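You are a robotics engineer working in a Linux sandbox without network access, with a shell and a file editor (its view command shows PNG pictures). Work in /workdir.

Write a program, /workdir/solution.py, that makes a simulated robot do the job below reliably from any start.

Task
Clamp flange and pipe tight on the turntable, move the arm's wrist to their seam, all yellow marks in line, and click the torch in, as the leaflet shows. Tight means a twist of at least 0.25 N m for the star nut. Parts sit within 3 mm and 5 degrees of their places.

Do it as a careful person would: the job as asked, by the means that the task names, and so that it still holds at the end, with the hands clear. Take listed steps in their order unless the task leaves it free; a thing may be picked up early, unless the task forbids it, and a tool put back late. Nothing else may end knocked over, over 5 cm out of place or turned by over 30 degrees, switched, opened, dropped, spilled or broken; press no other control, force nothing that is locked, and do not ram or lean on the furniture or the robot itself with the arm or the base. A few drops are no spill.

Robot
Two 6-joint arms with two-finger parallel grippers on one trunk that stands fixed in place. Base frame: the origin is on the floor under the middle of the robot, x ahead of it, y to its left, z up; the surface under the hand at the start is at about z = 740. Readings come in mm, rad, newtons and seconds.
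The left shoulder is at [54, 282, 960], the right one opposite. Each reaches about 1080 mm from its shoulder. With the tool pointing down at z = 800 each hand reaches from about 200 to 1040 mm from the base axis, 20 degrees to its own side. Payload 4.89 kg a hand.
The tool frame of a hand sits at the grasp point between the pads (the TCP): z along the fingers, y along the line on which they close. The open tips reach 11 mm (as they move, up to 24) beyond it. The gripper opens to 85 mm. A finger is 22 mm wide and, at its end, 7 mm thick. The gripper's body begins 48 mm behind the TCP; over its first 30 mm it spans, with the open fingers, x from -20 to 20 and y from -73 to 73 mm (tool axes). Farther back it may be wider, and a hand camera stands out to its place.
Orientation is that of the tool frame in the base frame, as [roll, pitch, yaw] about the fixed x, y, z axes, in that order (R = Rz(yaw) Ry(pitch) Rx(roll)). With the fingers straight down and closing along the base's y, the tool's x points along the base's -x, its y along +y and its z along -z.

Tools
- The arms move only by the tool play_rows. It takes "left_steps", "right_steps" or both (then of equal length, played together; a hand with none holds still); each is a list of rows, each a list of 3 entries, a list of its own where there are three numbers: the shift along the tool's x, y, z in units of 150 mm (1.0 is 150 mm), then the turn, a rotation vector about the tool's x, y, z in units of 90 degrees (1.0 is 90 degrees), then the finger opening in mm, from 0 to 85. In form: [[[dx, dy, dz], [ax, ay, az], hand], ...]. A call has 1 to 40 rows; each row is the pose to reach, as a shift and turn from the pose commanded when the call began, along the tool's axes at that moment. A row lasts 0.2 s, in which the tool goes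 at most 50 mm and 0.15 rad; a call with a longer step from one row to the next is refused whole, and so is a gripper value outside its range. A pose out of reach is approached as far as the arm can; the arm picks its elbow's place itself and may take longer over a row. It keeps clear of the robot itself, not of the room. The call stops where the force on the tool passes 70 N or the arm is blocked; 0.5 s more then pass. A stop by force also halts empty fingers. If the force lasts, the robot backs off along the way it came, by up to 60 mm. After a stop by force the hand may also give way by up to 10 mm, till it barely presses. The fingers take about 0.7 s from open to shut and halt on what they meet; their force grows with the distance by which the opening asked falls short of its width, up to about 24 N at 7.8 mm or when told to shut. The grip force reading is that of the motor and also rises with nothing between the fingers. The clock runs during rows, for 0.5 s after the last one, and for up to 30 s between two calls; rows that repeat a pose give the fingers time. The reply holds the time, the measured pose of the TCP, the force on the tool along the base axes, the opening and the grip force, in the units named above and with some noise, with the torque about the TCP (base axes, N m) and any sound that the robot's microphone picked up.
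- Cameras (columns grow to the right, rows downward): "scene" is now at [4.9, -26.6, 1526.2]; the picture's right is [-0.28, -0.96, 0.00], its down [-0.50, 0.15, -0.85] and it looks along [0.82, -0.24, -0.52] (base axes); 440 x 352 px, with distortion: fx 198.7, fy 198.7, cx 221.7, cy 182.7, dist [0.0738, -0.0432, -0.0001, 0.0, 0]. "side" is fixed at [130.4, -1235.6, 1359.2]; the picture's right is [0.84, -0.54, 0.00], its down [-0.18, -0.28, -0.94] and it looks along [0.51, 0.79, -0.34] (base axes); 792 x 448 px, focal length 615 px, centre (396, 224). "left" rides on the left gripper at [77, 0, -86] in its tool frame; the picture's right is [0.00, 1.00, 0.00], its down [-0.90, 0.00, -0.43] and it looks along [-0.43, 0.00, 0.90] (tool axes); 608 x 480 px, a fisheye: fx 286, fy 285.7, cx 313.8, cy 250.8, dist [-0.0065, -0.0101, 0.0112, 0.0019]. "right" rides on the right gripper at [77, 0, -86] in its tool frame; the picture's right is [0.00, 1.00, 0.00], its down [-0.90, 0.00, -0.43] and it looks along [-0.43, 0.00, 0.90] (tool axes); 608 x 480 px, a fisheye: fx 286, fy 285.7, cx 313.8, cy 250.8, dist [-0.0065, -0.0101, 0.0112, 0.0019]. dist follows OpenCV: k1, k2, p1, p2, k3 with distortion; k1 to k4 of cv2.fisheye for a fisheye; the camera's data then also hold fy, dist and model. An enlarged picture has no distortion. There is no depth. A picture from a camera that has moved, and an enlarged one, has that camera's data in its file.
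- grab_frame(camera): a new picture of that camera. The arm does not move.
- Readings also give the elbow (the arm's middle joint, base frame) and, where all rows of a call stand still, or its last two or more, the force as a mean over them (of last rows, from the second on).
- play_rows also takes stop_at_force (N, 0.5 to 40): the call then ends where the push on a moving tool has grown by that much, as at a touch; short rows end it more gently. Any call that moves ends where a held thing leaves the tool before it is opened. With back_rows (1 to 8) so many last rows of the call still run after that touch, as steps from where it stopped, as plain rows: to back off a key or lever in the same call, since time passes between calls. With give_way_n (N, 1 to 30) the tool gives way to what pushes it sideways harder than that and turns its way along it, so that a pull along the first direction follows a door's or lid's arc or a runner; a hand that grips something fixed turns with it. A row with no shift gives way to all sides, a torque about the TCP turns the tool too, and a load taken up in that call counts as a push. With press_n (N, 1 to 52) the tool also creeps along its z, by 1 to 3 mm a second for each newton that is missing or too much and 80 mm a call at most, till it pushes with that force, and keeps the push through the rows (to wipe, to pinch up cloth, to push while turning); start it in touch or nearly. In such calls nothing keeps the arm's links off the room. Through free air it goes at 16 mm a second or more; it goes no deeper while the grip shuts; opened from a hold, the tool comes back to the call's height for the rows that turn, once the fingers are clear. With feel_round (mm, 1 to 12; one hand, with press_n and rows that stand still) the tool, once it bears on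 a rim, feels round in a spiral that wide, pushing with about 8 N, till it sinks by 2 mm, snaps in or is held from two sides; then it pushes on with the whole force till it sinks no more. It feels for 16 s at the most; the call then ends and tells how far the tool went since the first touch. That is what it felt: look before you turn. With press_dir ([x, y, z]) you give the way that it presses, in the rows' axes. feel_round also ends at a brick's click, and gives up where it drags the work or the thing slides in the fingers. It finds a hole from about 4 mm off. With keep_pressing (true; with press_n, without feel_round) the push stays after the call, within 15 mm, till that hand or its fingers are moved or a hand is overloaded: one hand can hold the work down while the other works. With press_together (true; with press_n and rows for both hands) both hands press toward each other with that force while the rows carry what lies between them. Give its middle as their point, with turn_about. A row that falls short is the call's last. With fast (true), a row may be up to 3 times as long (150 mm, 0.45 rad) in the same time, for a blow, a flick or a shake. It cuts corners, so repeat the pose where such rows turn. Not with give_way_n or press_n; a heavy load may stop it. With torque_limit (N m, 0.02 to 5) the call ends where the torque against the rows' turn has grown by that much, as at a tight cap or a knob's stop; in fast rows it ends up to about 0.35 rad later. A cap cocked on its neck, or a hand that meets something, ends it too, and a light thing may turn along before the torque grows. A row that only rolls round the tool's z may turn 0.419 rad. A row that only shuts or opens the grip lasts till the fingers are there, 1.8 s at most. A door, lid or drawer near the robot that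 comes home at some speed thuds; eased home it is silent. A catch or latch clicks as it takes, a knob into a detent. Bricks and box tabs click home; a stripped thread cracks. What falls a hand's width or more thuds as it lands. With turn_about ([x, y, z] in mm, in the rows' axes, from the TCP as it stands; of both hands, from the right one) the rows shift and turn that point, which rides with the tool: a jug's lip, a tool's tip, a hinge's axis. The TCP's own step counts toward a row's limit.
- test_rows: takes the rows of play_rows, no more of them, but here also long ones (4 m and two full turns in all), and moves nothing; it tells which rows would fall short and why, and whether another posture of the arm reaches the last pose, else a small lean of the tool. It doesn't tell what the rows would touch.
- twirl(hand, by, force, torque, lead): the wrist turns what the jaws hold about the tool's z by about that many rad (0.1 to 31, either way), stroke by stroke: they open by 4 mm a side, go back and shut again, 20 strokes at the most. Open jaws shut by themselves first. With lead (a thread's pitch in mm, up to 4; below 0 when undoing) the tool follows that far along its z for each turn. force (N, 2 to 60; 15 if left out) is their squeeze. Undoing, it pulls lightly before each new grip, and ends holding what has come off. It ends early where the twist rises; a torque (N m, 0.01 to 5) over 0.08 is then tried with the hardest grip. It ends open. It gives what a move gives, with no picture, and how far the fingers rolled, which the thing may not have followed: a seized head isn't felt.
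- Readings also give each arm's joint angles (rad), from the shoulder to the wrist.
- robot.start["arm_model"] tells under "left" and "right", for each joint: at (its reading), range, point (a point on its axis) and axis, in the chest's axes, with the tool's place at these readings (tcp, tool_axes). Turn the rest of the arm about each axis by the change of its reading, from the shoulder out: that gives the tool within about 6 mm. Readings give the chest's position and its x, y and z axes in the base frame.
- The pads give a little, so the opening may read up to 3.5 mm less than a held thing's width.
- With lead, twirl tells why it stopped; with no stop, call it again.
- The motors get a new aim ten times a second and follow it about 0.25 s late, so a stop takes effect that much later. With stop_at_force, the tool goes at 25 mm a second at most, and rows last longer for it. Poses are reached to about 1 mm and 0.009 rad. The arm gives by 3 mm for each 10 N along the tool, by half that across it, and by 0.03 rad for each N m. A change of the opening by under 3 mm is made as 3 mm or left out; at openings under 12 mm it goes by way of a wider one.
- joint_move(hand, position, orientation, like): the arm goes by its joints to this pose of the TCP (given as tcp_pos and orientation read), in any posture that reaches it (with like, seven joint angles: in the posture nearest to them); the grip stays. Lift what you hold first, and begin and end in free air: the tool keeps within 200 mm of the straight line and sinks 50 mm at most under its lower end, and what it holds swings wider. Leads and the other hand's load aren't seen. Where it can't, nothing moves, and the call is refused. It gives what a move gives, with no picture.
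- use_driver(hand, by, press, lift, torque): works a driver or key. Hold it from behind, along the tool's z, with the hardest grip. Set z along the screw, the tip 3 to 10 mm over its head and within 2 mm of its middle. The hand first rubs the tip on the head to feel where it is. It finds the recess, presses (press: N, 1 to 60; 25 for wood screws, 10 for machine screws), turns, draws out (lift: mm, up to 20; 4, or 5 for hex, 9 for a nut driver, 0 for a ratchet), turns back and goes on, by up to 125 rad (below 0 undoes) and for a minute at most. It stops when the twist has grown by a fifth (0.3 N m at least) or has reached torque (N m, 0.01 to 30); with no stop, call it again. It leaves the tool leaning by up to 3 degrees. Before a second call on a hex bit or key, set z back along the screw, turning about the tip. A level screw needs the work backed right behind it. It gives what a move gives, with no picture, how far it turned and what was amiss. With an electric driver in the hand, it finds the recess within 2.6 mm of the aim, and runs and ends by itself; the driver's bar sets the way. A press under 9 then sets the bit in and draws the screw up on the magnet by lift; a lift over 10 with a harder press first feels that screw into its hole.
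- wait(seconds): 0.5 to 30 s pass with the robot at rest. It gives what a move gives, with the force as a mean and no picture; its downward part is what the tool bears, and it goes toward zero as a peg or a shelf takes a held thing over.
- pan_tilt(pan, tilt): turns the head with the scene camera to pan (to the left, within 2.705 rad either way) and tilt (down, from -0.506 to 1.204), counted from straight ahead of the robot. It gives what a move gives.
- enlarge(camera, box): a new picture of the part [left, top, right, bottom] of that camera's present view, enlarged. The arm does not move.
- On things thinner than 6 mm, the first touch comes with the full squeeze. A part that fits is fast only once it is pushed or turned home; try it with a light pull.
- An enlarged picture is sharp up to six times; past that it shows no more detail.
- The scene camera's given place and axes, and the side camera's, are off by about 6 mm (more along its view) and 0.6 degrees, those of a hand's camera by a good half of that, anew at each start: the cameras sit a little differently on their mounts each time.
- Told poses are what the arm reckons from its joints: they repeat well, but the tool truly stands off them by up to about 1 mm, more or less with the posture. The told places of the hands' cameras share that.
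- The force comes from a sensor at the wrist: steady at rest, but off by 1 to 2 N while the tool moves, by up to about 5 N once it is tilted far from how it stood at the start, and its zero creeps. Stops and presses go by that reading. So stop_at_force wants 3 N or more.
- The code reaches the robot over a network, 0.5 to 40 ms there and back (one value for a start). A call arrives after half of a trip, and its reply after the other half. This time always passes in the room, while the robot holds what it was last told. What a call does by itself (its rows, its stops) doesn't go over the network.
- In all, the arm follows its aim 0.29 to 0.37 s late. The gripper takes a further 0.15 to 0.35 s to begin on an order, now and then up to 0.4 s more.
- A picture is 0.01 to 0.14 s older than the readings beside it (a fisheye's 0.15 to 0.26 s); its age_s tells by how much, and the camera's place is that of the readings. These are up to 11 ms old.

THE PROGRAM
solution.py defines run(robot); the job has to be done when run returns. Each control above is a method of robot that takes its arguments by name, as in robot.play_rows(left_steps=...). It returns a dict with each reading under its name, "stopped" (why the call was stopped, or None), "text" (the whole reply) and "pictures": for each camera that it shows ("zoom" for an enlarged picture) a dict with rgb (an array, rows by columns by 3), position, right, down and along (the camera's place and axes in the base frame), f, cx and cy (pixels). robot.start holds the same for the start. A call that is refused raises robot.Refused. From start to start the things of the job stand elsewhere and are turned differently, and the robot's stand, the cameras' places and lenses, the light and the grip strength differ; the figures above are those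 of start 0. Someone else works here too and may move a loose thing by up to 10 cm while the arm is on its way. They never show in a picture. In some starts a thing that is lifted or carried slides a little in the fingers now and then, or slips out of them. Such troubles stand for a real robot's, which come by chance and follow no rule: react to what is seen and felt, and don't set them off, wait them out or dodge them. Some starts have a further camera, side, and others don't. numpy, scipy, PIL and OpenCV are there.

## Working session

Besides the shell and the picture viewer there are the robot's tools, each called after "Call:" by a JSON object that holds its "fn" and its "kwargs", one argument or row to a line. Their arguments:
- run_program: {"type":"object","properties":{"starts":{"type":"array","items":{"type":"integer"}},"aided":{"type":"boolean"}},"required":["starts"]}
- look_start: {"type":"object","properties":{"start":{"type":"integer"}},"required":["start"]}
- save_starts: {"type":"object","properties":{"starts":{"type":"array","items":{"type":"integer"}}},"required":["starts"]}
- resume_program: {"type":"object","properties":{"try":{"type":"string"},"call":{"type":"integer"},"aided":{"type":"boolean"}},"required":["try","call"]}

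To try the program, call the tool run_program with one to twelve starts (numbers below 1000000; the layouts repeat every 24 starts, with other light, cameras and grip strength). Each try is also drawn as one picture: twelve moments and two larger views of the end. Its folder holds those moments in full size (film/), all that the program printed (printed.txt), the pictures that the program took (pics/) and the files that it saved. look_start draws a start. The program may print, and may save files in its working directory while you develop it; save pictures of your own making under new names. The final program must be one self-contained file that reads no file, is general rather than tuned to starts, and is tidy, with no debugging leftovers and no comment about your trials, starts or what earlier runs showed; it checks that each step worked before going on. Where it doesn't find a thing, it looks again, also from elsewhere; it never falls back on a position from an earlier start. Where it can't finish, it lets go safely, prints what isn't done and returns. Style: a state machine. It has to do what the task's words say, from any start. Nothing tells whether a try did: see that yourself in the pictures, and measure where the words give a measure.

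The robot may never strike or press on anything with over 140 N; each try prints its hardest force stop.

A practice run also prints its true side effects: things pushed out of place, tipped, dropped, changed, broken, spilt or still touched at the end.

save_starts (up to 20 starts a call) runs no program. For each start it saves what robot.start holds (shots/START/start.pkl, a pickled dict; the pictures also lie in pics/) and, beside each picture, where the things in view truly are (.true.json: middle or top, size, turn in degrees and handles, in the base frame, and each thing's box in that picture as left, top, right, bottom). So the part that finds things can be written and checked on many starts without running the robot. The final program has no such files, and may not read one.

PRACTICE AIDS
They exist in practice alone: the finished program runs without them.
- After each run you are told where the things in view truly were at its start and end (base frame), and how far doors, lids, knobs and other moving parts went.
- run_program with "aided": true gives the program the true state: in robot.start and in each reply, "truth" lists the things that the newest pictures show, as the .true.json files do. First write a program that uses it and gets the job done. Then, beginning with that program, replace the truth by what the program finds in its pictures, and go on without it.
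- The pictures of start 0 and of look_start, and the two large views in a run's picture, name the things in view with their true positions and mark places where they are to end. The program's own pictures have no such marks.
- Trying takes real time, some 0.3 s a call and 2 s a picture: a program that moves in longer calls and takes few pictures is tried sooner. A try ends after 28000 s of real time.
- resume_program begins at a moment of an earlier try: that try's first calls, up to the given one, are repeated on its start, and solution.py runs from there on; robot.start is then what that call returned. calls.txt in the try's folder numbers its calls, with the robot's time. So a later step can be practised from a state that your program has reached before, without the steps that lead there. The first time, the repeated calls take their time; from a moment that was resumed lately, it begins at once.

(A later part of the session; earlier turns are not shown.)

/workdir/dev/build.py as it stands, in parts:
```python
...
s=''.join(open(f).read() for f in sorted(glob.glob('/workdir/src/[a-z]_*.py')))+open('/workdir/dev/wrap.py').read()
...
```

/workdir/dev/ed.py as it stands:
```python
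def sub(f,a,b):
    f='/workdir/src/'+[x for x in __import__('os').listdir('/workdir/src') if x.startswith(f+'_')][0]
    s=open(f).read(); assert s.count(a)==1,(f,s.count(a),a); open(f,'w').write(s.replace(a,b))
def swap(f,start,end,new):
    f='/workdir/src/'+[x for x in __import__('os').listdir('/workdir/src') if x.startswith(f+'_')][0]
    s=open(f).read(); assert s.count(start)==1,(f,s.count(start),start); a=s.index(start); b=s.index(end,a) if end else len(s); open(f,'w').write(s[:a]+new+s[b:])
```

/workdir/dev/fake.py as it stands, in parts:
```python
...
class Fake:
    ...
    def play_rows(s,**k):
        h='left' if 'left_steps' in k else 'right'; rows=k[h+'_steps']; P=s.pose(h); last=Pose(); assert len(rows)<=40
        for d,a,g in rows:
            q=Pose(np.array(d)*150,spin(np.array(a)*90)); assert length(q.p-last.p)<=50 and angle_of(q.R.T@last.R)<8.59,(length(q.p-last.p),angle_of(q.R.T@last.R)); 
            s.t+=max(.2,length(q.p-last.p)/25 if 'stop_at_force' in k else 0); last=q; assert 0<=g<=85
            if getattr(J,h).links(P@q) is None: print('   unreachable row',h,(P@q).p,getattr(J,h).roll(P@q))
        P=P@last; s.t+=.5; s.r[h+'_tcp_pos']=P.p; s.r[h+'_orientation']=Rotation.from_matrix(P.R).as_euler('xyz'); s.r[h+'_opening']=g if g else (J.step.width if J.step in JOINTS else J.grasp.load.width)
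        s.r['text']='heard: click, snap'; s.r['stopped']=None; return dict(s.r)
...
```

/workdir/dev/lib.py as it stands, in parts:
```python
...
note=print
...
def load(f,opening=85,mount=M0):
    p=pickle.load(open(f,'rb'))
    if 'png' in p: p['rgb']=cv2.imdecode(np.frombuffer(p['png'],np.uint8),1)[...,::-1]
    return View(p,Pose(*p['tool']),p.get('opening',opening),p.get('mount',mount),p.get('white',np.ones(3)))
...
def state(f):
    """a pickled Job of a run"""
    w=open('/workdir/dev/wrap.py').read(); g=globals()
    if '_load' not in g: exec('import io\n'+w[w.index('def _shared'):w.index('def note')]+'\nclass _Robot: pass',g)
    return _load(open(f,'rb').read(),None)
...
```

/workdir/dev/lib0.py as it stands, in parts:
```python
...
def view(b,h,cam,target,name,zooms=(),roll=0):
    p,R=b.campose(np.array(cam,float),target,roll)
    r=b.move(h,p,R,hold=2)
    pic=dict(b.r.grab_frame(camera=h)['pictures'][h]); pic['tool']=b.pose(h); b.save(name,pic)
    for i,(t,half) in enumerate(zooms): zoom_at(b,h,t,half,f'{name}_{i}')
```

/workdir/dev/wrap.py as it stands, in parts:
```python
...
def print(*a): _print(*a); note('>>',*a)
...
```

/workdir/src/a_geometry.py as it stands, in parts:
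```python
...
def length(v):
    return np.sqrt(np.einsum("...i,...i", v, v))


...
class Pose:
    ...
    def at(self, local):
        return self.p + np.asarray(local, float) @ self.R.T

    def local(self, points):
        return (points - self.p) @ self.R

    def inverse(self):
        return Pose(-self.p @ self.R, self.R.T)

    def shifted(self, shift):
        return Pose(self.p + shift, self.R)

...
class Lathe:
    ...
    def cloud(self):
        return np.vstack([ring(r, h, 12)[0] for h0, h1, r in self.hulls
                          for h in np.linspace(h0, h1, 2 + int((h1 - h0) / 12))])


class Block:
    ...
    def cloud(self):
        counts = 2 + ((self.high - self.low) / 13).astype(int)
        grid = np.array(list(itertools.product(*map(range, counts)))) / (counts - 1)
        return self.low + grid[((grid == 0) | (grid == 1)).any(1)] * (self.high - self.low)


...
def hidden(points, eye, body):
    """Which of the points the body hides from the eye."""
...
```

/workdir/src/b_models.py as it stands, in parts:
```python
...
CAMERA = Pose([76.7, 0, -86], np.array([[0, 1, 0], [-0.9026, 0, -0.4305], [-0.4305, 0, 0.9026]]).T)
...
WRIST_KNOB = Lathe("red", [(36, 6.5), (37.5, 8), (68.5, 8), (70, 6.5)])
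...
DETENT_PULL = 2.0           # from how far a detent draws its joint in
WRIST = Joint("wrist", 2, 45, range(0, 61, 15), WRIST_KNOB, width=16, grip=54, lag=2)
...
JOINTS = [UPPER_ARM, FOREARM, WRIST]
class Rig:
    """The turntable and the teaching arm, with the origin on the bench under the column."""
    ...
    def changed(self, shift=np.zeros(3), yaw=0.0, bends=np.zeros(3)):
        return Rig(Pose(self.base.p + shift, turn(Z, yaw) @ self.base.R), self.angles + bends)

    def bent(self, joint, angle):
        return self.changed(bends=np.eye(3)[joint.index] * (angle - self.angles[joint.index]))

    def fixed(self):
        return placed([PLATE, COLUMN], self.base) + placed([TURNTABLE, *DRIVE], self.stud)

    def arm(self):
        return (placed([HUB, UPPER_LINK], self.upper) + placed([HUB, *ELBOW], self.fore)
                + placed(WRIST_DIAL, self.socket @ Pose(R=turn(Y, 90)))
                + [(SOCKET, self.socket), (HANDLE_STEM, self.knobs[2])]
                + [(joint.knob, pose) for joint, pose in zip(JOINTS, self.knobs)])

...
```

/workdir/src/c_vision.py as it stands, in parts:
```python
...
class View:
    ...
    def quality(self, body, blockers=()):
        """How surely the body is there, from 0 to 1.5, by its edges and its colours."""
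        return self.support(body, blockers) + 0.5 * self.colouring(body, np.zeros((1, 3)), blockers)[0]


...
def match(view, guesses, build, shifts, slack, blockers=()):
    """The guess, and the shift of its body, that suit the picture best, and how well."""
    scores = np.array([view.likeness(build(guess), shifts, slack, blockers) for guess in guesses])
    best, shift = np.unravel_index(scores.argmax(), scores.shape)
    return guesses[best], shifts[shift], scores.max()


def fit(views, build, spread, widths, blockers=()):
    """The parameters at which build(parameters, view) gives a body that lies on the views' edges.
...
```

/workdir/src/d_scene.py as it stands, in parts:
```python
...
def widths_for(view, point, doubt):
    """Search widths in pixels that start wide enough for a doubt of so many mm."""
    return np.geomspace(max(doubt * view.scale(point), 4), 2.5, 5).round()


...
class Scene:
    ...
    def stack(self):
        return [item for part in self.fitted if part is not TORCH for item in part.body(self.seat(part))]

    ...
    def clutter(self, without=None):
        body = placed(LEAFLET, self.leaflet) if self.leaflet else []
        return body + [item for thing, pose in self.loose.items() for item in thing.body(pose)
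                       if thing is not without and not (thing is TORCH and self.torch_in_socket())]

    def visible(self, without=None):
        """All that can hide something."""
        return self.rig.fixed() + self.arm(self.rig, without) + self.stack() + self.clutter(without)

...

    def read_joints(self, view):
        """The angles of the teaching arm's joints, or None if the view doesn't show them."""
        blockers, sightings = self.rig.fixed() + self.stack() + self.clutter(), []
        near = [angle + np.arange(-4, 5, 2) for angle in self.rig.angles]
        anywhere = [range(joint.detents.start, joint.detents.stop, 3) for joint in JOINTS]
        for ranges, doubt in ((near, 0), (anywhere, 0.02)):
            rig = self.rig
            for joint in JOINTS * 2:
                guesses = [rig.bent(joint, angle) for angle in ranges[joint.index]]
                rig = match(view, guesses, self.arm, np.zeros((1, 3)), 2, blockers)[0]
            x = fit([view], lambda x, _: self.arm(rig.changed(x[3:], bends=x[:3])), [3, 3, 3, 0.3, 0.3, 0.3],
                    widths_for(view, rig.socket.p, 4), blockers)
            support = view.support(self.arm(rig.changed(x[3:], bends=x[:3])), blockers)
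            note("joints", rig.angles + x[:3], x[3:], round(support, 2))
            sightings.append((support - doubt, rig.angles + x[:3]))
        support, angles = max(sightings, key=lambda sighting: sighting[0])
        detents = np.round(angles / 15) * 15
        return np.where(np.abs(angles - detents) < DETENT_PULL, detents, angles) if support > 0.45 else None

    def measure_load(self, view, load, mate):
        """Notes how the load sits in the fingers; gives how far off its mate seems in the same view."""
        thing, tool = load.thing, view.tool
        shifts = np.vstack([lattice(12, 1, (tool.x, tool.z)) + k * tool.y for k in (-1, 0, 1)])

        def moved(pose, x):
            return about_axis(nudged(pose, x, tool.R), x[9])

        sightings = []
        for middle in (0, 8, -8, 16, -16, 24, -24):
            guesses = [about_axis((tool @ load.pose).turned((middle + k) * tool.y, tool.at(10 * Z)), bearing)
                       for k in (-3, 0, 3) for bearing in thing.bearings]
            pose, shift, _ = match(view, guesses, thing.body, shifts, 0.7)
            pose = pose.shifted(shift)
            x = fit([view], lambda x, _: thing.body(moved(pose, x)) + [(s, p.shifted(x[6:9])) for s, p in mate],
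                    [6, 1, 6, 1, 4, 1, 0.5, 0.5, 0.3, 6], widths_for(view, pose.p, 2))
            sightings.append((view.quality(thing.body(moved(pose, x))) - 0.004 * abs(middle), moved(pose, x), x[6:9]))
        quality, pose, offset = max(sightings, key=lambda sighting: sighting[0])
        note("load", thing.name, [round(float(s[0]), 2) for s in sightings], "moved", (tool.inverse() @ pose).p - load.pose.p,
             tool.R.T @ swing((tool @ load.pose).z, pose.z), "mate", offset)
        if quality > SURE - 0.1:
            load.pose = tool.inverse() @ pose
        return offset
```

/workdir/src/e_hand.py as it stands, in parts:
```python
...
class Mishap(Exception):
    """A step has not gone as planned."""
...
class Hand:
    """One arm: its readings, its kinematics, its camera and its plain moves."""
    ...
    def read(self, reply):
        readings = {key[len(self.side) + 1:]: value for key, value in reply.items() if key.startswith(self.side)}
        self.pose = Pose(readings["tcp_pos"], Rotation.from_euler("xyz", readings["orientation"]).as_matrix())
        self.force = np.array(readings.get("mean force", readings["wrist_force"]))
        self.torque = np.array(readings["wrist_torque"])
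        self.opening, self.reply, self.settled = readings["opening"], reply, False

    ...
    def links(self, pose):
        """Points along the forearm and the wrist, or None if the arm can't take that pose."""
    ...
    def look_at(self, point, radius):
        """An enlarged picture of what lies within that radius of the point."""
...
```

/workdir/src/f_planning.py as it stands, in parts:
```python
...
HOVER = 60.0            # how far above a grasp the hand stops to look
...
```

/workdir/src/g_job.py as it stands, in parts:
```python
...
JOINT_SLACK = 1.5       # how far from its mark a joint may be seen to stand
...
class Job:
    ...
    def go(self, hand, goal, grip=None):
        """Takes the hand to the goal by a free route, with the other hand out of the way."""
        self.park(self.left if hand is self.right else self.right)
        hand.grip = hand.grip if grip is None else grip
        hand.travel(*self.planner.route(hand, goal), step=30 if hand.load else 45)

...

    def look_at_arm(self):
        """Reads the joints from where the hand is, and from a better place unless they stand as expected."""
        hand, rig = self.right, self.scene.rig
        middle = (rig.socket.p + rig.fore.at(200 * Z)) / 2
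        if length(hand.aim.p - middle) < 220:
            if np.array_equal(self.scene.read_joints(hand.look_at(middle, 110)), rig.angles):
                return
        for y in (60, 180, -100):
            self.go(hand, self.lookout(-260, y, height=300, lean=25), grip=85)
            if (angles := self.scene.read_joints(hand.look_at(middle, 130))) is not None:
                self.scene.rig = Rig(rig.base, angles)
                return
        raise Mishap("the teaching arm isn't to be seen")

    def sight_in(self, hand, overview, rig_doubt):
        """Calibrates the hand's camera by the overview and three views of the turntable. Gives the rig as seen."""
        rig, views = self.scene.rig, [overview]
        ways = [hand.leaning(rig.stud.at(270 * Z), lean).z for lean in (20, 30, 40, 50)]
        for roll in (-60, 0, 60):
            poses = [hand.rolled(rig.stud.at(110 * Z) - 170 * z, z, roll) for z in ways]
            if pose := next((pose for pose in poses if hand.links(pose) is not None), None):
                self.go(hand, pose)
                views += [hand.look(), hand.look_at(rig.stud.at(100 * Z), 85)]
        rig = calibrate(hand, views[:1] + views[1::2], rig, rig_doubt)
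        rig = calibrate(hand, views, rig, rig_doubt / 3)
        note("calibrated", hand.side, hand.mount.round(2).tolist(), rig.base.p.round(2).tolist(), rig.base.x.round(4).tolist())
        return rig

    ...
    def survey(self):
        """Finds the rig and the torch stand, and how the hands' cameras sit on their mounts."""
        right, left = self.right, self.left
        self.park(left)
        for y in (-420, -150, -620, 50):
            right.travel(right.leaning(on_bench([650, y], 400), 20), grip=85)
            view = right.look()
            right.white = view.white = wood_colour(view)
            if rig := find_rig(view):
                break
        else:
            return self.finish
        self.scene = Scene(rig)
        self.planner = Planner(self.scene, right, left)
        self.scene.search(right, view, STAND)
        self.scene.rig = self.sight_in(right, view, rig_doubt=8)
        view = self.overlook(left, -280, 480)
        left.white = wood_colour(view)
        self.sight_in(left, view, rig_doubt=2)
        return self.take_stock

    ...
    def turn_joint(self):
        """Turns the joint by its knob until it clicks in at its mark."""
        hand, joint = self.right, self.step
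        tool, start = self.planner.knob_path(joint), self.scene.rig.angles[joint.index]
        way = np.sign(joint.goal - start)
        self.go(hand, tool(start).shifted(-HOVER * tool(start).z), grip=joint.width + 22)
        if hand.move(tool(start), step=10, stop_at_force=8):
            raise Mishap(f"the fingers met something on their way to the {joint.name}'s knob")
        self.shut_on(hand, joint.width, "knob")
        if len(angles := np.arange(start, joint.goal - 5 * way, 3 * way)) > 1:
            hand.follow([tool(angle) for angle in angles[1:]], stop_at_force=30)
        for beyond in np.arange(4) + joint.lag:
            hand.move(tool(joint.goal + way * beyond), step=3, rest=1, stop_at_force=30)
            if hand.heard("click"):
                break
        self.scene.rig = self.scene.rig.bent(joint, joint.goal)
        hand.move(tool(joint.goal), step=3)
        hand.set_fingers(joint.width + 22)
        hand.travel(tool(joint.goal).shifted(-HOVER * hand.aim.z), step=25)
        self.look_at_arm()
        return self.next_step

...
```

```bash
cd /workdir && cat > /tmp/e2.py <<'E'
exec(open('/workdir/dev/ed.py').read())
swap('d','    def read_joints(self, view):','    def measure_load','''    def read_joints(self, view):
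        """The angles of the teaching arm's joints, or None if the view doesn't show them and the wrist's knob."""
        blockers, sightings = self.rig.fixed() + self.stack() + self.clutter(), []
        near = [angle + np.arange(-4, 5, 2) for angle in self.rig.angles]
        anywhere = [range(joint.detents.start, joint.detents.stop, 3) for joint in JOINTS]
        for ranges, doubt in ((near, 0), (anywhere, 0.05)):
            rig = self.rig
            for joint in JOINTS * 2:
                guesses = [rig.bent(joint, angle) for angle in ranges[joint.index]]
                rig = match(view, guesses, self.arm, np.zeros((1, 3)), 2, blockers)[0]
            x = fit([view], lambda x, _: self.arm(rig.changed(x[3:], bends=x[:3])), [3, 3, 3, 0.3, 0.3, 0.3],
                    widths_for(view, rig.socket.p, 4), blockers)
            rig = rig.changed(x[3:], bends=x[:3])
            support = view.support(self.arm(rig), blockers)
            knob = view.quality([(WRIST_KNOB, rig.knobs[WRIST.index])], blockers + self.arm(rig))
            note("joints", rig.angles, x[3:], round(support, 2), round(knob, 2))
            if support > 0.45 and knob > 0.8:
                sightings.append((support + knob - doubt, rig.angles))
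        if not sightings:
            return None
        angles = max(sightings, key=lambda sighting: sighting[0])[1]
        detents = np.round(angles / 15) * 15
        return np.where(np.abs(angles - detents) < DETENT_PULL, detents, angles)

''')
E
python /tmp/e2.py; cat > dev/t38.py <<'E'
exec(open('/workdir/dev/lib.py').read())
import time,re
for run in sys.argv[1:]:
    L=open(f'runs/{run}/log.txt').read().splitlines(); cur=None
    for i,l in enumerate(L):
        if l.startswith('=='): cur=(l.split()[1],' '.join(l.split()[2:-2]),int(l.split()[-1]))
        if 'view ' in l and i+1<len(L) and L[i+1].startswith('joints'):
            job=state(f'runs/{run}/s{cur[2]:03d}_{cur[0]}.pkl'); sc=job.scene
            if cur[0]=='turn_joint': sc.rig=sc.rig.bent(job.step,job.step.goal)
            out=[]; note=lambda *a: out.append(f'{a[1].round(1)} {a[3]} {a[4]}')
            n=int(l.split()[1]); r=sc.read_joints(load(f'runs/{run}/v{n:03d}.pkl')); print(run,n,cur[1],r,'|',' | '.join(out))
E
(OMP_NUM_THREADS=1 python dev/t38.py 018_start32 018_start15 018_start18 > /tmp/a.txt &  OMP_NUM_THREADS=1 python dev/t38.py 018_start19 018_start24 018_start27 018_start28 018_start36 > /tmp/b.txt; wait); cat /tmp/a.txt /tmp/b.txt
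```

```text
018_start32 160 wrist [93.15 38.29 15.  ] | [93.4 42.  38.2] 0.32 1.0299999713897705 | [93.2 38.3 15.7] 0.66 1.1699999570846558
018_start32 163 wrist [92.92 38.49 15.  ] | [92.9 38.7 40.6] 0.66 0.0 | [92.9 38.5 15.2] 0.67 0.82
018_start32 175 wrist [95.67 30.   15.  ] | [95.7 30.  42. ] 0.51 0.5600000023841858 | [95.7 29.5 14.9] 0.66 1.2100000381469727
018_start32 178 wrist None | [95.2 30.1 42. ] 0.65 0.0 | [95.2 30.5 36.8] 0.61 0.0
018_start32 190 wrist [98.75 22.47 15.  ] | [98.9 27.9 42.3] 0.41 1.059999942779541 | [98.8 22.5 14.9] 0.7 1.2200000286102295
018_start32 193 wrist None | [98.5 22.8 41.2] 0.63 0.0 | [98.5 22.9 27.8] 0.59 0.3
018_start32 205 wrist [101.93  15.    15.  ] | [101.9  15.2  40.5] 0.57 0.699999988079071 | [101.9  14.7  14.5] 0.69 1.159999966621399
018_start32 208 wrist None | [101.6  15.2  42.6] 0.61 0.0 | [-6.6 57.   0. ] 0.41 0.0
018_start32 220 wrist [100.91  15.    15.  ] | [101.   14.9  40. ] 0.59 0.5899999737739563 | [100.9  14.7  16.4] 0.73 1.190000057220459
018_start32 223 wrist None | [100.5  15.4  40.7] 0.59 0.0 | [-8.5 54.   0. ] 0.47 0.0
018_start32 237 wrist [99.98 15.   20.  ] | [100.1  14.5  44.1] 0.54 0.4699999988079071 | [100.   14.6  20. ] 0.66 1.2100000381469727
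018_start32 240 wrist [99.58 15.   18.64] | [99.6 15.1 46. ] 0.63 0.0 | [99.6 15.  18.6] 0.7 1.2000000476837158
018_start32 250 wrist [99.75 15.   45.  ] | [99.8 14.8 45.6] 0.74 1.190000057220459 | [99.7 15.2 51. ] 0.62 0.7400000095367432
018_start32 253 wrist None | [99.5 15.  44.8] 0.66 0.0 | [99.5 14.6 46.9] 0.61 0.23
018_start32 265 forearm [101.1  90.   45. ] | [101.1  90.   45.3] 0.61 1.159999966621399 | [101.1  90.   45.2] 0.6 1.159999966621399
018_start32 268 forearm None | [101.   89.5  43.4] 0.71 0.0 | [101.   89.4  42.2] 0.71 0.0
018_start32 278 upper arm [-0. 90. 45.] | [-0.2 90.3 45.6] 0.55 1.25 | [-0.2 90.3 45.6] 0.56 1.25
018_start32 317 torch [-0. 90. 45.] | [-0.2 91.  45.9] 0.59 1.1799999475479126 | [-0.2 91.  45.9] 0.59 1.1799999475479126
018_start32 327 torch [-0. 90. 45.] | [-0.4 90.5 45.6] 0.67 1.2200000286102295 | [-0.4 90.5 45.6] 0.67 1.2200000286102295
018_start15 172 wrist [90. 45. 45.] | [90.  44.8 45.5] 0.71 1.1699999570846558 | [90.  44.8 45.5] 0.71 1.1699999570846558
018_start15 182 forearm [90. 90. 45.] | [90.1 89.8 45.4] 0.62 1.2200000286102295 | [90.1 89.8 45.4] 0.62 1.2100000381469727
018_start15 192 upper arm [ 0. 90. 45.] | [ 0.1 90.2 45.9] 0.51 1.149999976158142 | [ 0.1 90.2 46. ] 0.51 1.1699999570846558
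018_start15 214 torch [-0. 90. 45.] | [-0.6 91.  45.7] 0.62 1.100000023841858 | [-0.6 91.  45.7] 0.62 1.100000023841858
018_start15 225 torch [-0. 90. 45.] | [-0.5 90.6 45.7] 0.67 1.2100000381469727 | [-0.5 90.6 45.7] 0.67 1.2100000381469727
018_start18 148 wrist [90. 45. 45.] | [90.1 44.6 44.9] 0.69 1.2000000476837158 | [90.  44.6 45.6] 0.7 1.190000057220459
018_start18 158 forearm [90. 90. 45.] | [89.6 89.9 45.4] 0.62 1.190000057220459 | [89.6 89.9 45.4] 0.62 1.190000057220459
018_start18 168 upper arm [ 0. 90. 45.] | [ 0.3 90.1 45.7] 0.5 1.350000023841858 | [ 0.3 90.1 45.7] 0.5 1.350000023841858
018_start18 190 torch [-0. 90. 45.] | [-0.9 91.6 45.9] 0.56 1.1799999475479126 | [-0.9 91.6 45.9] 0.56 1.1799999475479126
018_start18 200 torch [-0. 90. 45.] | [-0.3 90.3 45.6] 0.69 1.2100000381469727 | [-0.3 90.3 45.6] 0.69 1.2300000190734863
018_start19 142 wrist [90. 45. 45.] | [90.3 45.  45. ] 0.68 1.2799999713897705 | [90.3 45.  44.4] 0.68 1.2300000190734863
018_start19 152 forearm [90. 90. 45.] | [89.4 90.3 45.6] 0.56 1.2200000286102295 | [89.4 90.3 45.6] 0.56 1.2200000286102295
018_start19 162 upper arm [-0. 90. 45.] | [-0.5 90.2 45.6] 0.55 1.0 | [-0.5 90.2 45.6] 0.55 1.0
018_start19 184 torch [-0. 90. 45.] | [-0.6 91.2 45.6] 0.61 1.059999942779541 | [-0.6 91.2 45.6] 0.61 1.059999942779541
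018_start19 194 torch [-0. 90. 45.] | [-0.4 90.6 45.4] 0.67 1.2100000381469727 | [-0.4 90.6 45.4] 0.67 1.2300000190734863
018_start24 160 wrist [90. 45. 45.] | [90.  44.9 45.8] 0.7 1.2300000190734863 | [90.  44.9 45.8] 0.7 1.2300000190734863
018_start24 170 forearm [90. 90. 45.] | [89.5 90.6 45.5] 0.57 1.2699999809265137 | [89.5 90.6 45.5] 0.57 1.2899999618530273
018_start24 180 upper arm [-0. 90. 45.] | [-0.1 90.3 45.5] 0.5 1.3600000143051147 | [-0.1 90.3 45.5] 0.5 1.3600000143051147
018_start24 203 torch [-0. 90. 45.] | [-0.4 90.  45. ] 0.62 1.2799999713897705 | [-0.4 90.  45. ] 0.62 1.2799999713897705
018_start24 212 torch [-0. 90. 45.] | [-0.5 90.6 45.4] 0.65 1.2100000381469727 | [-0.5 90.6 45.4] 0.65 1.2100000381469727
018_start27 134 wrist [90. 45. 45.] | [90.1 44.7 45.5] 0.74 1.340000033378601 | [90.1 44.7 45.5] 0.74 1.340000033378601
018_start27 144 forearm [90. 90. 45.] | [89.9 89.8 46.1] 0.57 1.159999966621399 | [89.9 89.8 46.3] 0.57 1.1299999952316284
018_start27 154 upper arm [-0. 90. 45.] | [-0.3 90.  45.6] 0.55 1.0 | [-0.3 90.  45.6] 0.55 1.0
018_start27 191 torch [-0. 90. 45.] | [-0.6 91.3 45.6] 0.59 1.1299999952316284 | [-0.6 91.3 45.6] 0.59 1.1299999952316284
018_start27 202 torch [-0. 90. 45.] | [-0.5 90.6 45.6] 0.68 1.25 | [-0.5 90.6 45.6] 0.68 1.25
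018_start28 134 wrist [90. 45. 45.] | [89.9 44.9 44.8] 0.74 1.2799999713897705 | [89.9 44.9 44.5] 0.74 1.2899999618530273
018_start28 144 forearm [90. 90. 45.] | [89.6 90.1 45.5] 0.6 1.25 | [89.6 90.1 45.6] 0.59 1.25
018_start28 154 upper arm [-0. 90. 45.] | [-0.2 90.1 45.4] 0.58 1.399999976158142 | [-0.2 90.1 45.4] 0.58 1.399999976158142
018_start28 176 torch [-0. 90. 45.] | [-0.7 91.3 45.7] 0.6 1.1299999952316284 | [-0.7 91.3 45.7] 0.6 1.1299999952316284
018_start28 187 torch [-0. 90. 45.] | [-0.4 90.4 45.5] 0.72 1.2699999809265137 | [-0.4 90.4 45.5] 0.72 1.2699999809265137
018_start36 146 wrist [90. 45. 45.] | [89.9 44.9 45.2] 0.73 1.2100000381469727 | [89.9 44.9 45.6] 0.73 1.2100000381469727
018_start36 156 forearm [90. 90. 45.] | [89.8 89.9 45.7] 0.49 1.059999942779541 | [89.8 89.9 45.7] 0.49 1.059999942779541
018_start36 166 upper arm [-0. 90. 45.] | [-0.1 90.1 45.7] 0.54 1.0 | [-0.1 90.1 45.7] 0.54 1.0
018_start36 193 torch [-0. 90. 45.] | [-0.7 91.4 45.7] 0.58 1.1399999856948853 | [-0.7 91.4 45.7] 0.58 1.1399999856948853
018_start36 204 torch [-0. 90. 45.] | [-0.3 90.5 45.5] 0.68 1.1699999570846558 | [-0.3 90.5 45.5] 0.69 1.1799999475479126
```

```bash
cd /workdir && cat > /tmp/e3.py <<'E'
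exec(open('/workdir/dev/ed.py').read())
swap('g','    def look_at_arm(self):','    def sight_in','''    def look_at_arm(self):
        """Reads the joints from where the hand is, or else from a better place. True if they stand as believed."""
        hand, rig = self.right, self.scene.rig
        middle = (rig.socket.p + rig.fore.at(200 * Z)) / 2

        def as_believed(angles):
            return angles is not None and np.abs(angles - rig.angles).max() < JOINT_SLACK

        if length(hand.aim.p - middle) < 220 and as_believed(self.scene.read_joints(hand.look_at(middle, 110))):
            return True
        x, y, _ = rig.base.local(rig.socket.p)
        lookouts = [self.lookout(x - back, y + aside, height=300, lean=25)
                    for aside in (-100, -180, 60) for back in (110, 40)]
        knob = rig.knobs[WRIST.index].at(WRIST_KNOB.cloud())
        lookouts.sort(key=lambda pose: hidden(knob, pose.at(CAMERA.p), self.scene.visible()).mean() > 0.6)
        for lookout in (pose for pose in lookouts if hand.links(pose) is not None):
            self.go(hand, lookout, grip=85)
            if (angles := self.scene.read_joints(hand.look_at(middle, 130))) is not None:
                self.scene.rig = Rig(rig.base, angles)
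                return as_believed(angles)
        raise Mishap("the teaching arm isn't to be seen")

''')
sub('g','''        self.scene.rig = self.sight_in(right, view, rig_doubt=8)
''','''        self.scene.rig = self.sight_in(right, view, rig_doubt=8)
        self.look_at_arm()
''')
sub('g','''        self.go(hand, tool(start).shifted(-HOVER * tool(start).z), grip=joint.width + 22)
''','''        hover = tool(start).shifted(-HOVER * tool(start).z)
        self.go(hand, hover, grip=joint.width + 22)
        if not self.look_at_arm():
            return self.next_step
        self.go(hand, hover, grip=joint.width + 22)
''')
E
python /tmp/e3.py; cat dev/build.py; cat dev/fake.py
cat > dev/drop.py <<'E'

# ---- development: lets each thing fall once on its way, to practise picking it up again
import random
DROPPED=collections.Counter(); RNG=random.Random(); DROPS=1; WHICH=None
_play=Hand.play
def _dropping(self,poses,**o):
    if not DROPPED: RNG.seed(repr(self.robot.start['right_tcp_pos'])+SALT); DROPPED[None]=1
    t=self.load and self.load.thing
    if t and DROPPED[t]<DROPS and (WHICH is None or t.name in WHICH) and not o and len(poses)>=4 and length((poses[-1].p-self.aim.p)[:2])>60:
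        n=len(poses); k=RNG.randint(1,max(n-4,1)); DROPPED[t]+=1; note('DROP',t.name,'row',k,'of',n,poses[k].p-740*Z)
        steps=[self.aim.inverse()@p for p in poses[:k+3]]
        rows=[[(s.p/150).tolist(),(Rotation.from_matrix(s.R).as_rotvec(degrees=True)/90).tolist(),0. if i<k else min(self.load.width+22,85.)] for i,s in enumerate(steps)]
        self.read(self.robot.play_rows(**{self.side+'_steps':rows})); self.aim=self.pose
        return _play(self,[self.aim])
    return _play(self,poses,**o)
Hand.play=_dropping
SALT='a'
E
cat > dev/stop_nut.py <<'E'
STOP=lambda job,state: state=='tighten'
E
(OMP_NUM_THREADS=1 timeout 550 python dev/fake.py 0 3 4 8 2>&1 | tail -20)
```

```text
# python dev/build.py [state-file] [extra.py]
import sys,glob,base64,os
s=''.join(open(f).read() for f in sorted(glob.glob('/workdir/src/[a-z]_*.py')))+open('/workdir/dev/wrap.py').read()
for a in sys.argv[1:]:
    if a.endswith('.pkl'):
        n=os.path.basename(a)[1:-4].split('_',1); s+=f'\nRESUME=({int(n[0])},{n[1]!r},{base64.b64encode(open(a,"rb").read())!r})\n'
    else: s+='\n'+open(a).read()
open('/workdir/solution.py','w').write(s); compile(s,'s','exec')
# a kinematic stand-in for the robot, with the finders replaced by the truth: exercises planner and states
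exec(open('/workdir/dev/lib.py').read())
import time
class Fake:
    class Refused(Exception): pass
    def __init__(s,n):
        s.start=pickle.load(open(f'/workdir/shots/{n}/start.pkl','rb')); s.r={k:v for k,v in s.start.items()}; s.t=0; s.text=''
    def pose(s,h): return Pose(s.r[h+'_tcp_pos'],Rotation.from_euler('xyz',s.r[h+'_orientation']).as_matrix())
    def play_rows(s,**k):
        h='left' if 'left_steps' in k else 'right'; rows=k[h+'_steps']; P=s.pose(h); last=Pose(); assert len(rows)<=40
        for d,a,g in rows:
            q=Pose(np.array(d)*150,spin(np.array(a)*90)); assert length(q.p-last.p)<=50 and angle_of(q.R.T@last.R)<8.59,(length(q.p-last.p),angle_of(q.R.T@last.R)); 
            s.t+=max(.2,length(q.p-last.p)/25 if 'stop_at_force' in k else 0); last=q; assert 0<=g<=85
            if getattr(J,h).links(P@q) is None: print('   unreachable row',h,(P@q).p,getattr(J,h).roll(P@q))
        P=P@last; s.t+=.5; s.r[h+'_tcp_pos']=P.p; s.r[h+'_orientation']=Rotation.from_matrix(P.R).as_euler('xyz'); s.r[h+'_opening']=g if g else (J.step.width if J.step in JOINTS else J.grasp.load.width)
        s.r['text']='heard: click, snap'; s.r['stopped']=None; return dict(s.r)
    def twirl(s,**k): return dict(s.r,stopped='tight')
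def torch_pose(n,th):
    P=Pose(*pickle.load(open('/workdir/dev/torches.pkl','rb'))[n]); az={0:45,1:-135,3:-100,13:-90,16:60,17:20}.get(n)
    if 'flip' in sys.argv: az=(np.degrees(np.arctan2(P.z[1],P.z[0])) if az is None else az)+180
    if az is None: return P
    c=np.array(th['teaching torch']['centre']); p=TORCH.resting(on_bench(c),90,az); return p.shifted((c-p.at(TORCH.middle))*[1,1,0])
def main(n):
    global J,find_rig,calibrate,wood_colour,note
    th=truth(n); R=Fake(n); J=Job(R); TR={NAMES[k]:true_pose(t) for k,t in th.items() if k in NAMES}; TR[TORCH]=torch_pose(n,th); rig=true_rig(th); TR[STAND]=rig.base@Pose([-50,-220,0]); log=[]
    class V: pass
    Hand.look=lambda *a:V(); Hand.look_at=lambda *a:V(); find_rig=lambda v:rig; wood_colour=lambda v:np.ones(3)
    def calibrate(h,*a,**k): h.mount=np.ones(6); return rig
    def see(sc,hand,thing,exp=None):
        if exp is not None and thing is not STAND and length(exp.p-TR[thing].p)>20: TR[thing]=exp
        sc.loose[thing]=TR[thing]; return True
    Scene.inspect=see; Scene.search=lambda sc,h,v,t,thorough=False:see(sc,h,t)
    L={0:(1041,-17,2.7,19),1:(1062,87,-7,26),2:(1043,-81,0,22),3:(1031,-44,15.7,26),4:(1024,64,16.6,26),5:(1082,54,-10,23),6:(1092,12,6,18),7:(1071,87,4,24),8:(1065,79,8,24),9:(1036,-51,6,20),10:(1077,12,0,25),11:(1006,28,3,24)}.get(n,(rig.base.p[0]+130,rig.base.p[1]+360,0,20))
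    Scene.find_leaflet=lambda sc,v:setattr(sc,'leaflet',Pose([L[0],L[1],740],turn(Z,L[2])@turn(Y,L[3]-90)))
    Scene.find_at_seat=lambda sc,v,t:sc.loose.__setitem__(t,sc.seat(t)) or True; Scene.read_joints=lambda sc,v:sc.rig.angles; Scene.measure_load=lambda *a:np.zeros(3)
    def note(*a):
        if a[0]=='==':
            if a[1]=='pick': g=J.grasp; log.append(f"{a[2][:4]}:{g.hand.side[0]}{angle_between(g.pose.z,-Z):.0f}/{g.hand.roll(g.pose):.0f}/{g.opening}"+(f'@{g.load.pose.inverse().p[2]:.0f}' if J.step is TORCH else '')+(f"->{J.place.p[:2].round()}" if J.place else ''))
        elif not isinstance(a[0],str): pass
        elif a[0].startswith('!!'): log.append(str(a[1]))
        elif a[0].startswith('thread') and a[3]: log.append(f'short{a[3]:.0f}')
    if len(sys.argv)>2 and sys.argv[1]=='drop':
        rng=np.random.default_rng(n)
        for t in PARTS: TR[t]=t.resting(TR[t].p,t.rests[rng.integers(1,len(t.rests))],rng.uniform(0,360))
    t=time.time()
    try: J.run()
    except SystemExit: log.append('OK')
    print(n,f'sim {R.t:.0f} cpu {time.time()-t:.0f}',' '.join(log))
for n in sys.argv[1:]:
    if n.isdigit(): main(int(n))
0 sim 241 cpu 3 mand:r25/-2/49 short8 flan:r25/3/80 short12 pipe:r12/4/56 wash:l25/-6/62->[810.  33.] wash:r12/7/62 star:r25/10/62->[707. 168.] star:r0/3/62 torc:r8/-55/49@28
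3 sim 224 cpu 5 mand:r25/-2/49 short8 flan:r25/5/80 short12 pipe:r12/11/56 wash:r12/2/62 star:r0/8/62 torc:r16/-102/44@-22->[ 782. -593.] torc:r0/123/49@28
4 sim 203 cpu 3 mand:r25/-3/49 short8 flan:r25/0/80 short12 pipe:r25/0/56 wash:r12/-1/62 star:r0/-5/62 torc:r0/-86/49@28
8 sim 249 cpu 5 mand:r25/7/49 short8 flan:r25/-4/80 short12 pipe:r38/6/56->[755.  92.] pipe:r12/-3/56 wash:r12/3/62 star:l25/4/62->[756.  95.] star:r0/-2/62 torc:r17/35/44@-26->[ 830. -424.] torc:r17/69/49@32
```

```bash
cd /workdir && python dev/build.py dev/drop.py
```

```text
(no output)
```

Call:
{"fn": "run_program", "kwargs": {
  "starts": [0,1,2,3,4,5,6,8]
}}

```text
start 0: the program ran to its end; ended at 190 s after 145 calls; force stops 0; side effects: tp mandrel on the floor; picture: runs/019_start0/film.png
truly, at the start (base frame, mm): copper mandrel middle [706.0, -52.0, 758.0], turned -99.0 degrees; steel flange middle [851.0, 43.0, 746.0], turned 94.0 degrees; pipe stub middle [718.0, 58.0, 765.0], turned -52.0 degrees; brass clamp washer middle [983.0, 39.0, 745.0], turned -174.0 degrees; star nut middle [796.0, 250.0, 755.0], turned -110.0 degrees; teaching torch middle [893.0, -489.0, 756.0], turned -45.0 degrees; forearm middle [788.0, -352.0, 910.0], turned to 45.0 degrees (shut 15.0, open 120.0); wrist middle [743.0, -412.0, 901.0], turned to 0.0 degrees (shut 0.0, open 60.0); upper arm middle [856.0, -340.0, 945.0], turned to 90.0 degrees (shut -15.0, open 105.0)
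truly, at the end (base frame, mm): copper mandrel middle [-306.0, -1004.0, 18.0], turned 46.0 degrees; steel flange middle [851.0, 43.0, 746.0], turned 94.0 degrees; pipe stub middle [718.0, 58.0, 765.0], turned -52.0 degrees; brass clamp washer middle [983.0, 39.0, 745.0], turned -174.0 degrees; star nut middle [796.0, 250.0, 755.0], turned -110.0 degrees; teaching torch middle [893.0, -489.0, 756.0], turned -45.0 degrees; wrist middle [743.0, -412.0, 901.0], turned to 0.0 degrees (shut 0.0, open 60.0); forearm middle [788.0, -352.0, 910.0], turned to 45.0 degrees (shut 15.0, open 120.0); upper arm middle [856.0, -340.0, 945.0], turned to 90.0 degrees (shut -15.0, open 105.0)
truly, parts that move: forearm turns from 15 (shut) to 120 (open) degrees: 45 at the start, 45 to 45 on the way, 45 at the end; wrist turns from 0 (shut) to 60 (open) degrees: 0 at the start, 0 to 0 on the way, 0 at the end; upper arm turns from -15 (shut) to 105 (open) degrees: 90 at the start, 90 to 90 on the way, 90 at the end
Not done: mandrel, flange, pipe, washer, star nut, wrist, forearm, upper arm, torch
end: attempts {'mandrel': 15}

start 1: the program ran to its end; ended at 893 s after 379 calls; force stops 0; side effects: none; picture: runs/019_start1/film.png
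truly, at the start (base frame, mm): copper mandrel middle [844.0, 55.0, 758.0], turned 43.0 degrees; steel flange middle [728.0, 75.0, 746.0], turned 124.0 degrees; pipe stub middle [939.0, 47.0, 765.0], turned 107.0 degrees; brass clamp washer middle [722.0, 191.0, 745.0], turned 83.0 degrees; star nut middle [872.0, 166.0, 755.0], turned -170.0 degrees; teaching torch middle [908.0, -583.0, 756.0], turned -143.0 degrees; wrist middle [743.0, -412.0, 901.0], turned to 0.0 degrees (shut 0.0, open 60.0); forearm middle [788.0, -352.0, 910.0], turned to 45.0 degrees (shut 15.0, open 120.0); upper arm middle [856.0, -340.0, 945.0], turned to 90.0 degrees (shut -15.0, open 105.0)
truly, at the end (base frame, mm): copper mandrel middle [820.0, -130.0, 825.0], turned 36.0 degrees; steel flange middle [820.0, -130.0, 821.0], turned -156.0 degrees; pipe stub middle [820.0, -130.0, 852.0], turned -90.0 degrees; brass clamp washer middle [820.0, -130.0, 882.0], turned 66.0 degrees; star nut middle [820.0, -130.0, 902.0], turned -69.0 degrees; teaching torch middle [820.0, -217.0, 897.0], turned -168.0 degrees
truly, parts that move: wrist turns from 0 (shut) to 60 (open) degrees: 0 at the start, 0 to 45.4 on the way, 45.4 at the end; forearm turns from 15 (shut) to 120 (open) degrees: 45 at the start, 44.7 to 91.5 on the way, 90.1 at the end; upper arm turns from -15 (shut) to 105 (open) degrees: 90 at the start, -0.5 to 90.4 on the way, -0.2 at the end
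end: attempts {'mandrel': 3, 'flange': 3, 'pipe': 6, 'washer': 3, 'star nut': 4, 'torch': 4}

start 2: the program ran to its end; ended at 470 s after 236 calls; force stops 0; side effects: none; picture: runs/019_start2/film.png
truly, at the start (base frame, mm): copper mandrel middle [736.0, 141.0, 758.0], turned 162.0 degrees; steel flange middle [679.0, -191.0, 746.0], turned 37.0 degrees; pipe stub middle [907.0, 12.0, 765.0], turned 82.0 degrees; brass clamp washer middle [696.0, -28.0, 745.0], turned -7.0 degrees; star nut middle [750.0, 52.0, 755.0], turned 103.0 degrees; teaching torch middle [822.0, -486.0, 756.0], turned -158.0 degrees; forearm middle [788.0, -352.0, 910.0], turned to 45.0 degrees (shut 15.0, open 120.0); wrist middle [743.0, -412.0, 901.0], turned to 0.0 degrees (shut 0.0, open 60.0); upper arm middle [856.0, -340.0, 945.0], turned to 90.0 degrees (shut -15.0, open 105.0)
truly, at the end (base frame, mm): copper mandrel middle [820.0, -130.0, 825.0], turned -125.0 degrees; steel flange middle [821.0, -130.0, 843.0], turned 28.0 degrees; pipe stub middle [907.0, 12.0, 765.0], turned 82.0 degrees; brass clamp washer middle [696.0, -28.0, 745.0], turned -7.0 degrees; star nut middle [650.0, 76.0, 757.0], turned -33.0 degrees; teaching torch middle [822.0, -486.0, 756.0], turned -158.0 degrees; wrist middle [743.0, -412.0, 901.0], turned to 0.0 degrees (shut 0.0, open 60.0); forearm middle [788.0, -352.0, 910.0], turned to 45.0 degrees (shut 15.0, open 120.0); upper arm middle [856.0, -340.0, 945.0], turned to 90.0 degrees (shut -15.0, open 105.0)
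truly, parts that move: forearm turns from 15 (shut) to 120 (open) degrees: 45 at the start, 45 to 45 on the way, 45 at the end; wrist turns from 0 (shut) to 60 (open) degrees: 0 at the start, 0 to 0 on the way, 0 at the end; upper arm turns from -15 (shut) to 105 (open) degrees: 90 at the start, 90 to 90 on the way, 90 at the end
Not done: flange, pipe, washer, star nut, wrist, forearm, upper arm, torch
end: attempts {'mandrel': 5, 'flange': 17}

start 3: the program ran to its end; ended at 236 s after 150 calls; force stops 0; side effects: none; picture: runs/019_start3/film.png
truly, at the start (base frame, mm): copper mandrel middle [682.0, -50.0, 758.0], turned 112.0 degrees; steel flange middle [863.0, -20.0, 746.0], turned -2.0 degrees; pipe stub middle [810.0, 100.0, 765.0], turned 31.0 degrees; brass clamp washer middle [674.0, -263.0, 745.0], turned -90.0 degrees; star nut middle [679.0, 38.0, 755.0], turned -146.0 degrees; teaching torch middle [861.0, -600.0, 754.0], turned 129.0 degrees; wrist middle [743.0, -512.0, 901.0], turned to 0.0 degrees (shut 0.0, open 60.0); forearm middle [788.0, -452.0, 910.0], turned to 45.0 degrees (shut 15.0, open 120.0); upper arm middle [856.0, -440.0, 945.0], turned to 90.0 degrees (shut -15.0, open 105.0)
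truly, at the end (base frame, mm): copper mandrel middle [730.0, -259.0, 758.0], turned 11.0 degrees; steel flange middle [863.0, -20.0, 746.0], turned -2.0 degrees; pipe stub middle [810.0, 100.0, 765.0], turned 31.0 degrees; brass clamp washer middle [674.0, -263.0, 745.0], turned -90.0 degrees; star nut middle [679.0, 38.0, 755.0], turned -146.0 degrees; teaching torch middle [861.0, -600.0, 754.0], turned 129.0 degrees; wrist middle [743.0, -512.0, 901.0], turned to 0.0 degrees (shut 0.0, open 60.0); forearm middle [788.0, -452.0, 910.0], turned to 45.0 degrees (shut 15.0, open 120.0); upper arm middle [856.0, -440.0, 945.0], turned to 90.0 degrees (shut -15.0, open 105.0)
truly, parts that move: wrist turns from 0 (shut) to 60 (open) degrees: 0 at the start, 0 to 0 on the way, 0 at the end; forearm turns from 15 (shut) to 120 (open) degrees: 45 at the start, 45 to 45 on the way, 45 at the end; upper arm turns from -15 (shut) to 105 (open) degrees: 90 at the start, 90 to 90 on the way, 90 at the end
Not done: mandrel, flange, pipe, washer, star nut, wrist, forearm, upper arm, torch
end: attempts {'mandrel': 15}

start 4: the program ran to its end; ended at 828 s after 369 calls; force stops 0; side effects: none; picture: runs/019_start4/film.png
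truly, at the start (base frame, mm): copper mandrel middle [753.0, 144.0, 758.0], turned 108.0 degrees; steel flange middle [715.0, -36.0, 746.0], turned -85.0 degrees; pipe stub middle [884.0, 116.0, 765.0], turned -170.0 degrees; brass clamp washer middle [786.0, 217.0, 745.0], turned 154.0 degrees; star nut middle [751.0, 35.0, 755.0], turned 14.0 degrees; teaching torch middle [777.0, -596.0, 756.0], turned -115.0 degrees; wrist middle [793.0, -362.0, 901.0], turned to 0.0 degrees (shut 0.0, open 60.0); forearm middle [838.0, -302.0, 910.0], turned to 45.0 degrees (shut 15.0, open 120.0); upper arm middle [906.0, -290.0, 945.0], turned to 90.0 degrees (shut -15.0, open 105.0)
truly, at the end (base frame, mm): copper mandrel middle [870.0, -80.0, 825.0], turned 86.0 degrees; steel flange middle [870.0, -80.0, 821.0], turned -96.0 degrees; pipe stub middle [869.0, -80.0, 852.0], turned 179.0 degrees; brass clamp washer middle [870.0, -80.0, 882.0], turned 142.0 degrees; star nut middle [870.0, -80.0, 902.0], turned -100.0 degrees; teaching torch middle [870.0, -168.0, 897.0], turned -10.0 degrees
truly, parts that move: wrist turns from 0 (shut) to 60 (open) degrees: 0 at the start, 0 to 45.6 on the way, 45.4 at the end; forearm turns from 15 (shut) to 120 (open) degrees: 45 at the start, 44.3 to 90.9 on the way, 90.3 at the end; upper arm turns from -15 (shut) to 105 (open) degrees: 90 at the start, -0.6 to 90.3 on the way, -0.1 at the end
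end: attempts {'mandrel': 3, 'flange': 5, 'pipe': 3, 'washer': 3, 'star nut': 6, 'torch': 4}

start 5: the program ran to its end; ended at 1460 s after 449 calls; force stops 0; side effects: none; picture: runs/019_start5/film.png
truly, at the start (base frame, mm): copper mandrel middle [838.0, -34.0, 758.0], turned -101.0 degrees; steel flange middle [783.0, 75.0, 746.0], turned -12.0 degrees; pipe stub middle [701.0, 83.0, 765.0], turned 128.0 degrees; brass clamp washer middle [875.0, 37.0, 745.0], turned -107.0 degrees; star nut middle [731.0, -68.0, 755.0], turned -116.0 degrees; teaching torch middle [903.0, -629.0, 756.0], turned -117.0 degrees; forearm middle [788.0, -402.0, 910.0], turned to 45.0 degrees (shut 15.0, open 120.0); wrist middle [743.0, -462.0, 901.0], turned to 0.0 degrees (shut 0.0, open 60.0); upper arm middle [856.0, -390.0, 945.0], turned to 90.0 degrees (shut -15.0, open 105.0)
truly, at the end (base frame, mm): copper mandrel middle [820.0, -180.0, 825.0], turned -94.0 degrees; steel flange middle [819.0, -180.0, 821.0], turned 58.0 degrees; pipe stub middle [819.0, -180.0, 852.0], turned -167.0 degrees; brass clamp washer middle [820.0, -180.0, 882.0], turned -114.0 degrees; star nut middle [675.0, -160.0, 755.0], turned -135.0 degrees; teaching torch middle [903.0, -629.0, 756.0], turned -117.0 degrees; wrist middle [743.0, -462.0, 901.0], turned to 0.0 degrees (shut 0.0, open 60.0); forearm middle [788.0, -402.0, 910.0], turned to 45.0 degrees (shut 15.0, open 120.0); upper arm middle [856.0, -390.0, 945.0], turned to 90.0 degrees (shut -15.0, open 105.0)
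truly, parts that move: forearm turns from 15 (shut) to 120 (open) degrees: 45 at the start, 45 to 45 on the way, 45 at the end; wrist turns from 0 (shut) to 60 (open) degrees: 0 at the start, 0 to 0 on the way, 0 at the end; upper arm turns from -15 (shut) to 105 (open) degrees: 90 at the start, 90 to 90 on the way, 90 at the end
Not done: star nut, wrist, forearm, upper arm, torch
end: attempts {'mandrel': 3, 'flange': 3, 'pipe': 10, 'washer': 5, 'star nut': 15}

start 6: the program ran to its end; ended at 769 s after 371 calls; force stops 0; side effects: none; picture: runs/019_start6/film.png
truly, at the start (base frame, mm): copper mandrel middle [855.0, 89.0, 758.0], turned -64.0 degrees; steel flange middle [675.0, -139.0, 746.0], turned -159.0 degrees; pipe stub middle [662.0, 218.0, 765.0], turned -118.0 degrees; brass clamp washer middle [837.0, 190.0, 745.0], turned 149.0 degrees; star nut middle [691.0, 4.0, 755.0], turned 166.0 degrees; teaching torch middle [1042.0, -404.0, 756.0], turned -7.0 degrees; forearm middle [788.0, -302.0, 910.0], turned to 45.0 degrees (shut 15.0, open 120.0); wrist middle [743.0, -362.0, 901.0], turned to 0.0 degrees (shut 0.0, open 60.0); upper arm middle [856.0, -290.0, 945.0], turned to 90.0 degrees (shut -15.0, open 105.0)
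truly, at the end (base frame, mm): copper mandrel middle [820.0, -80.0, 825.0], turned 16.0 degrees; steel flange middle [820.0, -80.0, 821.0], turned -179.0 degrees; pipe stub middle [679.0, 80.0, 757.0], turned -64.0 degrees; brass clamp washer middle [837.0, 190.0, 745.0], turned 149.0 degrees; star nut middle [691.0, 4.0, 755.0], turned 166.0 degrees; teaching torch middle [1042.0, -404.0, 756.0], turned -7.0 degrees; wrist middle [743.0, -362.0, 901.0], turned to 0.0 degrees (shut 0.0, open 60.0); forearm middle [788.0, -302.0, 910.0], turned to 45.0 degrees (shut 15.0, open 120.0); upper arm middle [856.0, -290.0, 945.0], turned to 90.0 degrees (shut -15.0, open 105.0)
truly, parts that move: forearm turns from 15 (shut) to 120 (open) degrees: 45 at the start, 45 to 45 on the way, 45 at the end; wrist turns from 0 (shut) to 60 (open) degrees: 0 at the start, 0 to 0 on the way, 0 at the end; upper arm turns from -15 (shut) to 105 (open) degrees: 90 at the start, 90 to 90 on the way, 90 at the end
Not done: pipe, washer, star nut, wrist, forearm, upper arm, torch
end: attempts {'mandrel': 3, 'flange': 3, 'pipe': 15}

start 8: the program ran to its end; ended at 1013 s after 445 calls; force stops 0; side effects: tp mandrel was dropped, not set down; tp washer was dropped, not set down; tp torch was dropped, not set down; picture: runs/019_start8/film.png
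truly, at the start (base frame, mm): copper mandrel middle [832.0, 105.0, 758.0], turned 34.0 degrees; steel flange middle [836.0, 190.0, 746.0], turned -86.0 degrees; pipe stub middle [925.0, 173.0, 765.0], turned 66.0 degrees; brass clamp washer middle [740.0, -22.0, 745.0], turned -12.0 degrees; star nut middle [965.0, 256.0, 755.0], turned -66.0 degrees; teaching torch middle [857.0, -449.0, 754.0], turned -154.0 degrees; wrist middle [793.0, -312.0, 901.0], turned to 0.0 degrees (shut 0.0, open 60.0); forearm middle [838.0, -252.0, 910.0], turned to 45.0 degrees (shut 15.0, open 120.0); upper arm middle [906.0, -240.0, 945.0], turned to 90.0 degrees (shut -15.0, open 105.0)
truly, at the end (base frame, mm): copper mandrel middle [870.0, -30.0, 825.0], turned 35.0 degrees; steel flange middle [870.0, -30.0, 821.0], turned -104.0 degrees; pipe stub middle [870.0, -30.0, 852.0], turned 104.0 degrees; brass clamp washer middle [870.0, -30.0, 882.0], turned 146.0 degrees; star nut middle [870.0, -30.0, 904.0], turned 56.0 degrees; teaching torch middle [871.0, -117.0, 897.0], turned -64.0 degrees
truly, parts that move: wrist turns from 0 (shut) to 60 (open) degrees: 0 at the start, 0 to 45.5 on the way, 45.4 at the end; forearm turns from 15 (shut) to 120 (open) degrees: 45 at the start, 44.5 to 90.2 on the way, 90.1 at the end; upper arm turns from -15 (shut) to 105 (open) degrees: 90 at the start, -0.4 to 90.5 on the way, -0.3 at the end
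end: attempts {'mandrel': 6, 'flange': 3, 'pipe': 8, 'washer': 3, 'star nut': 4, 'torch': 5}
```

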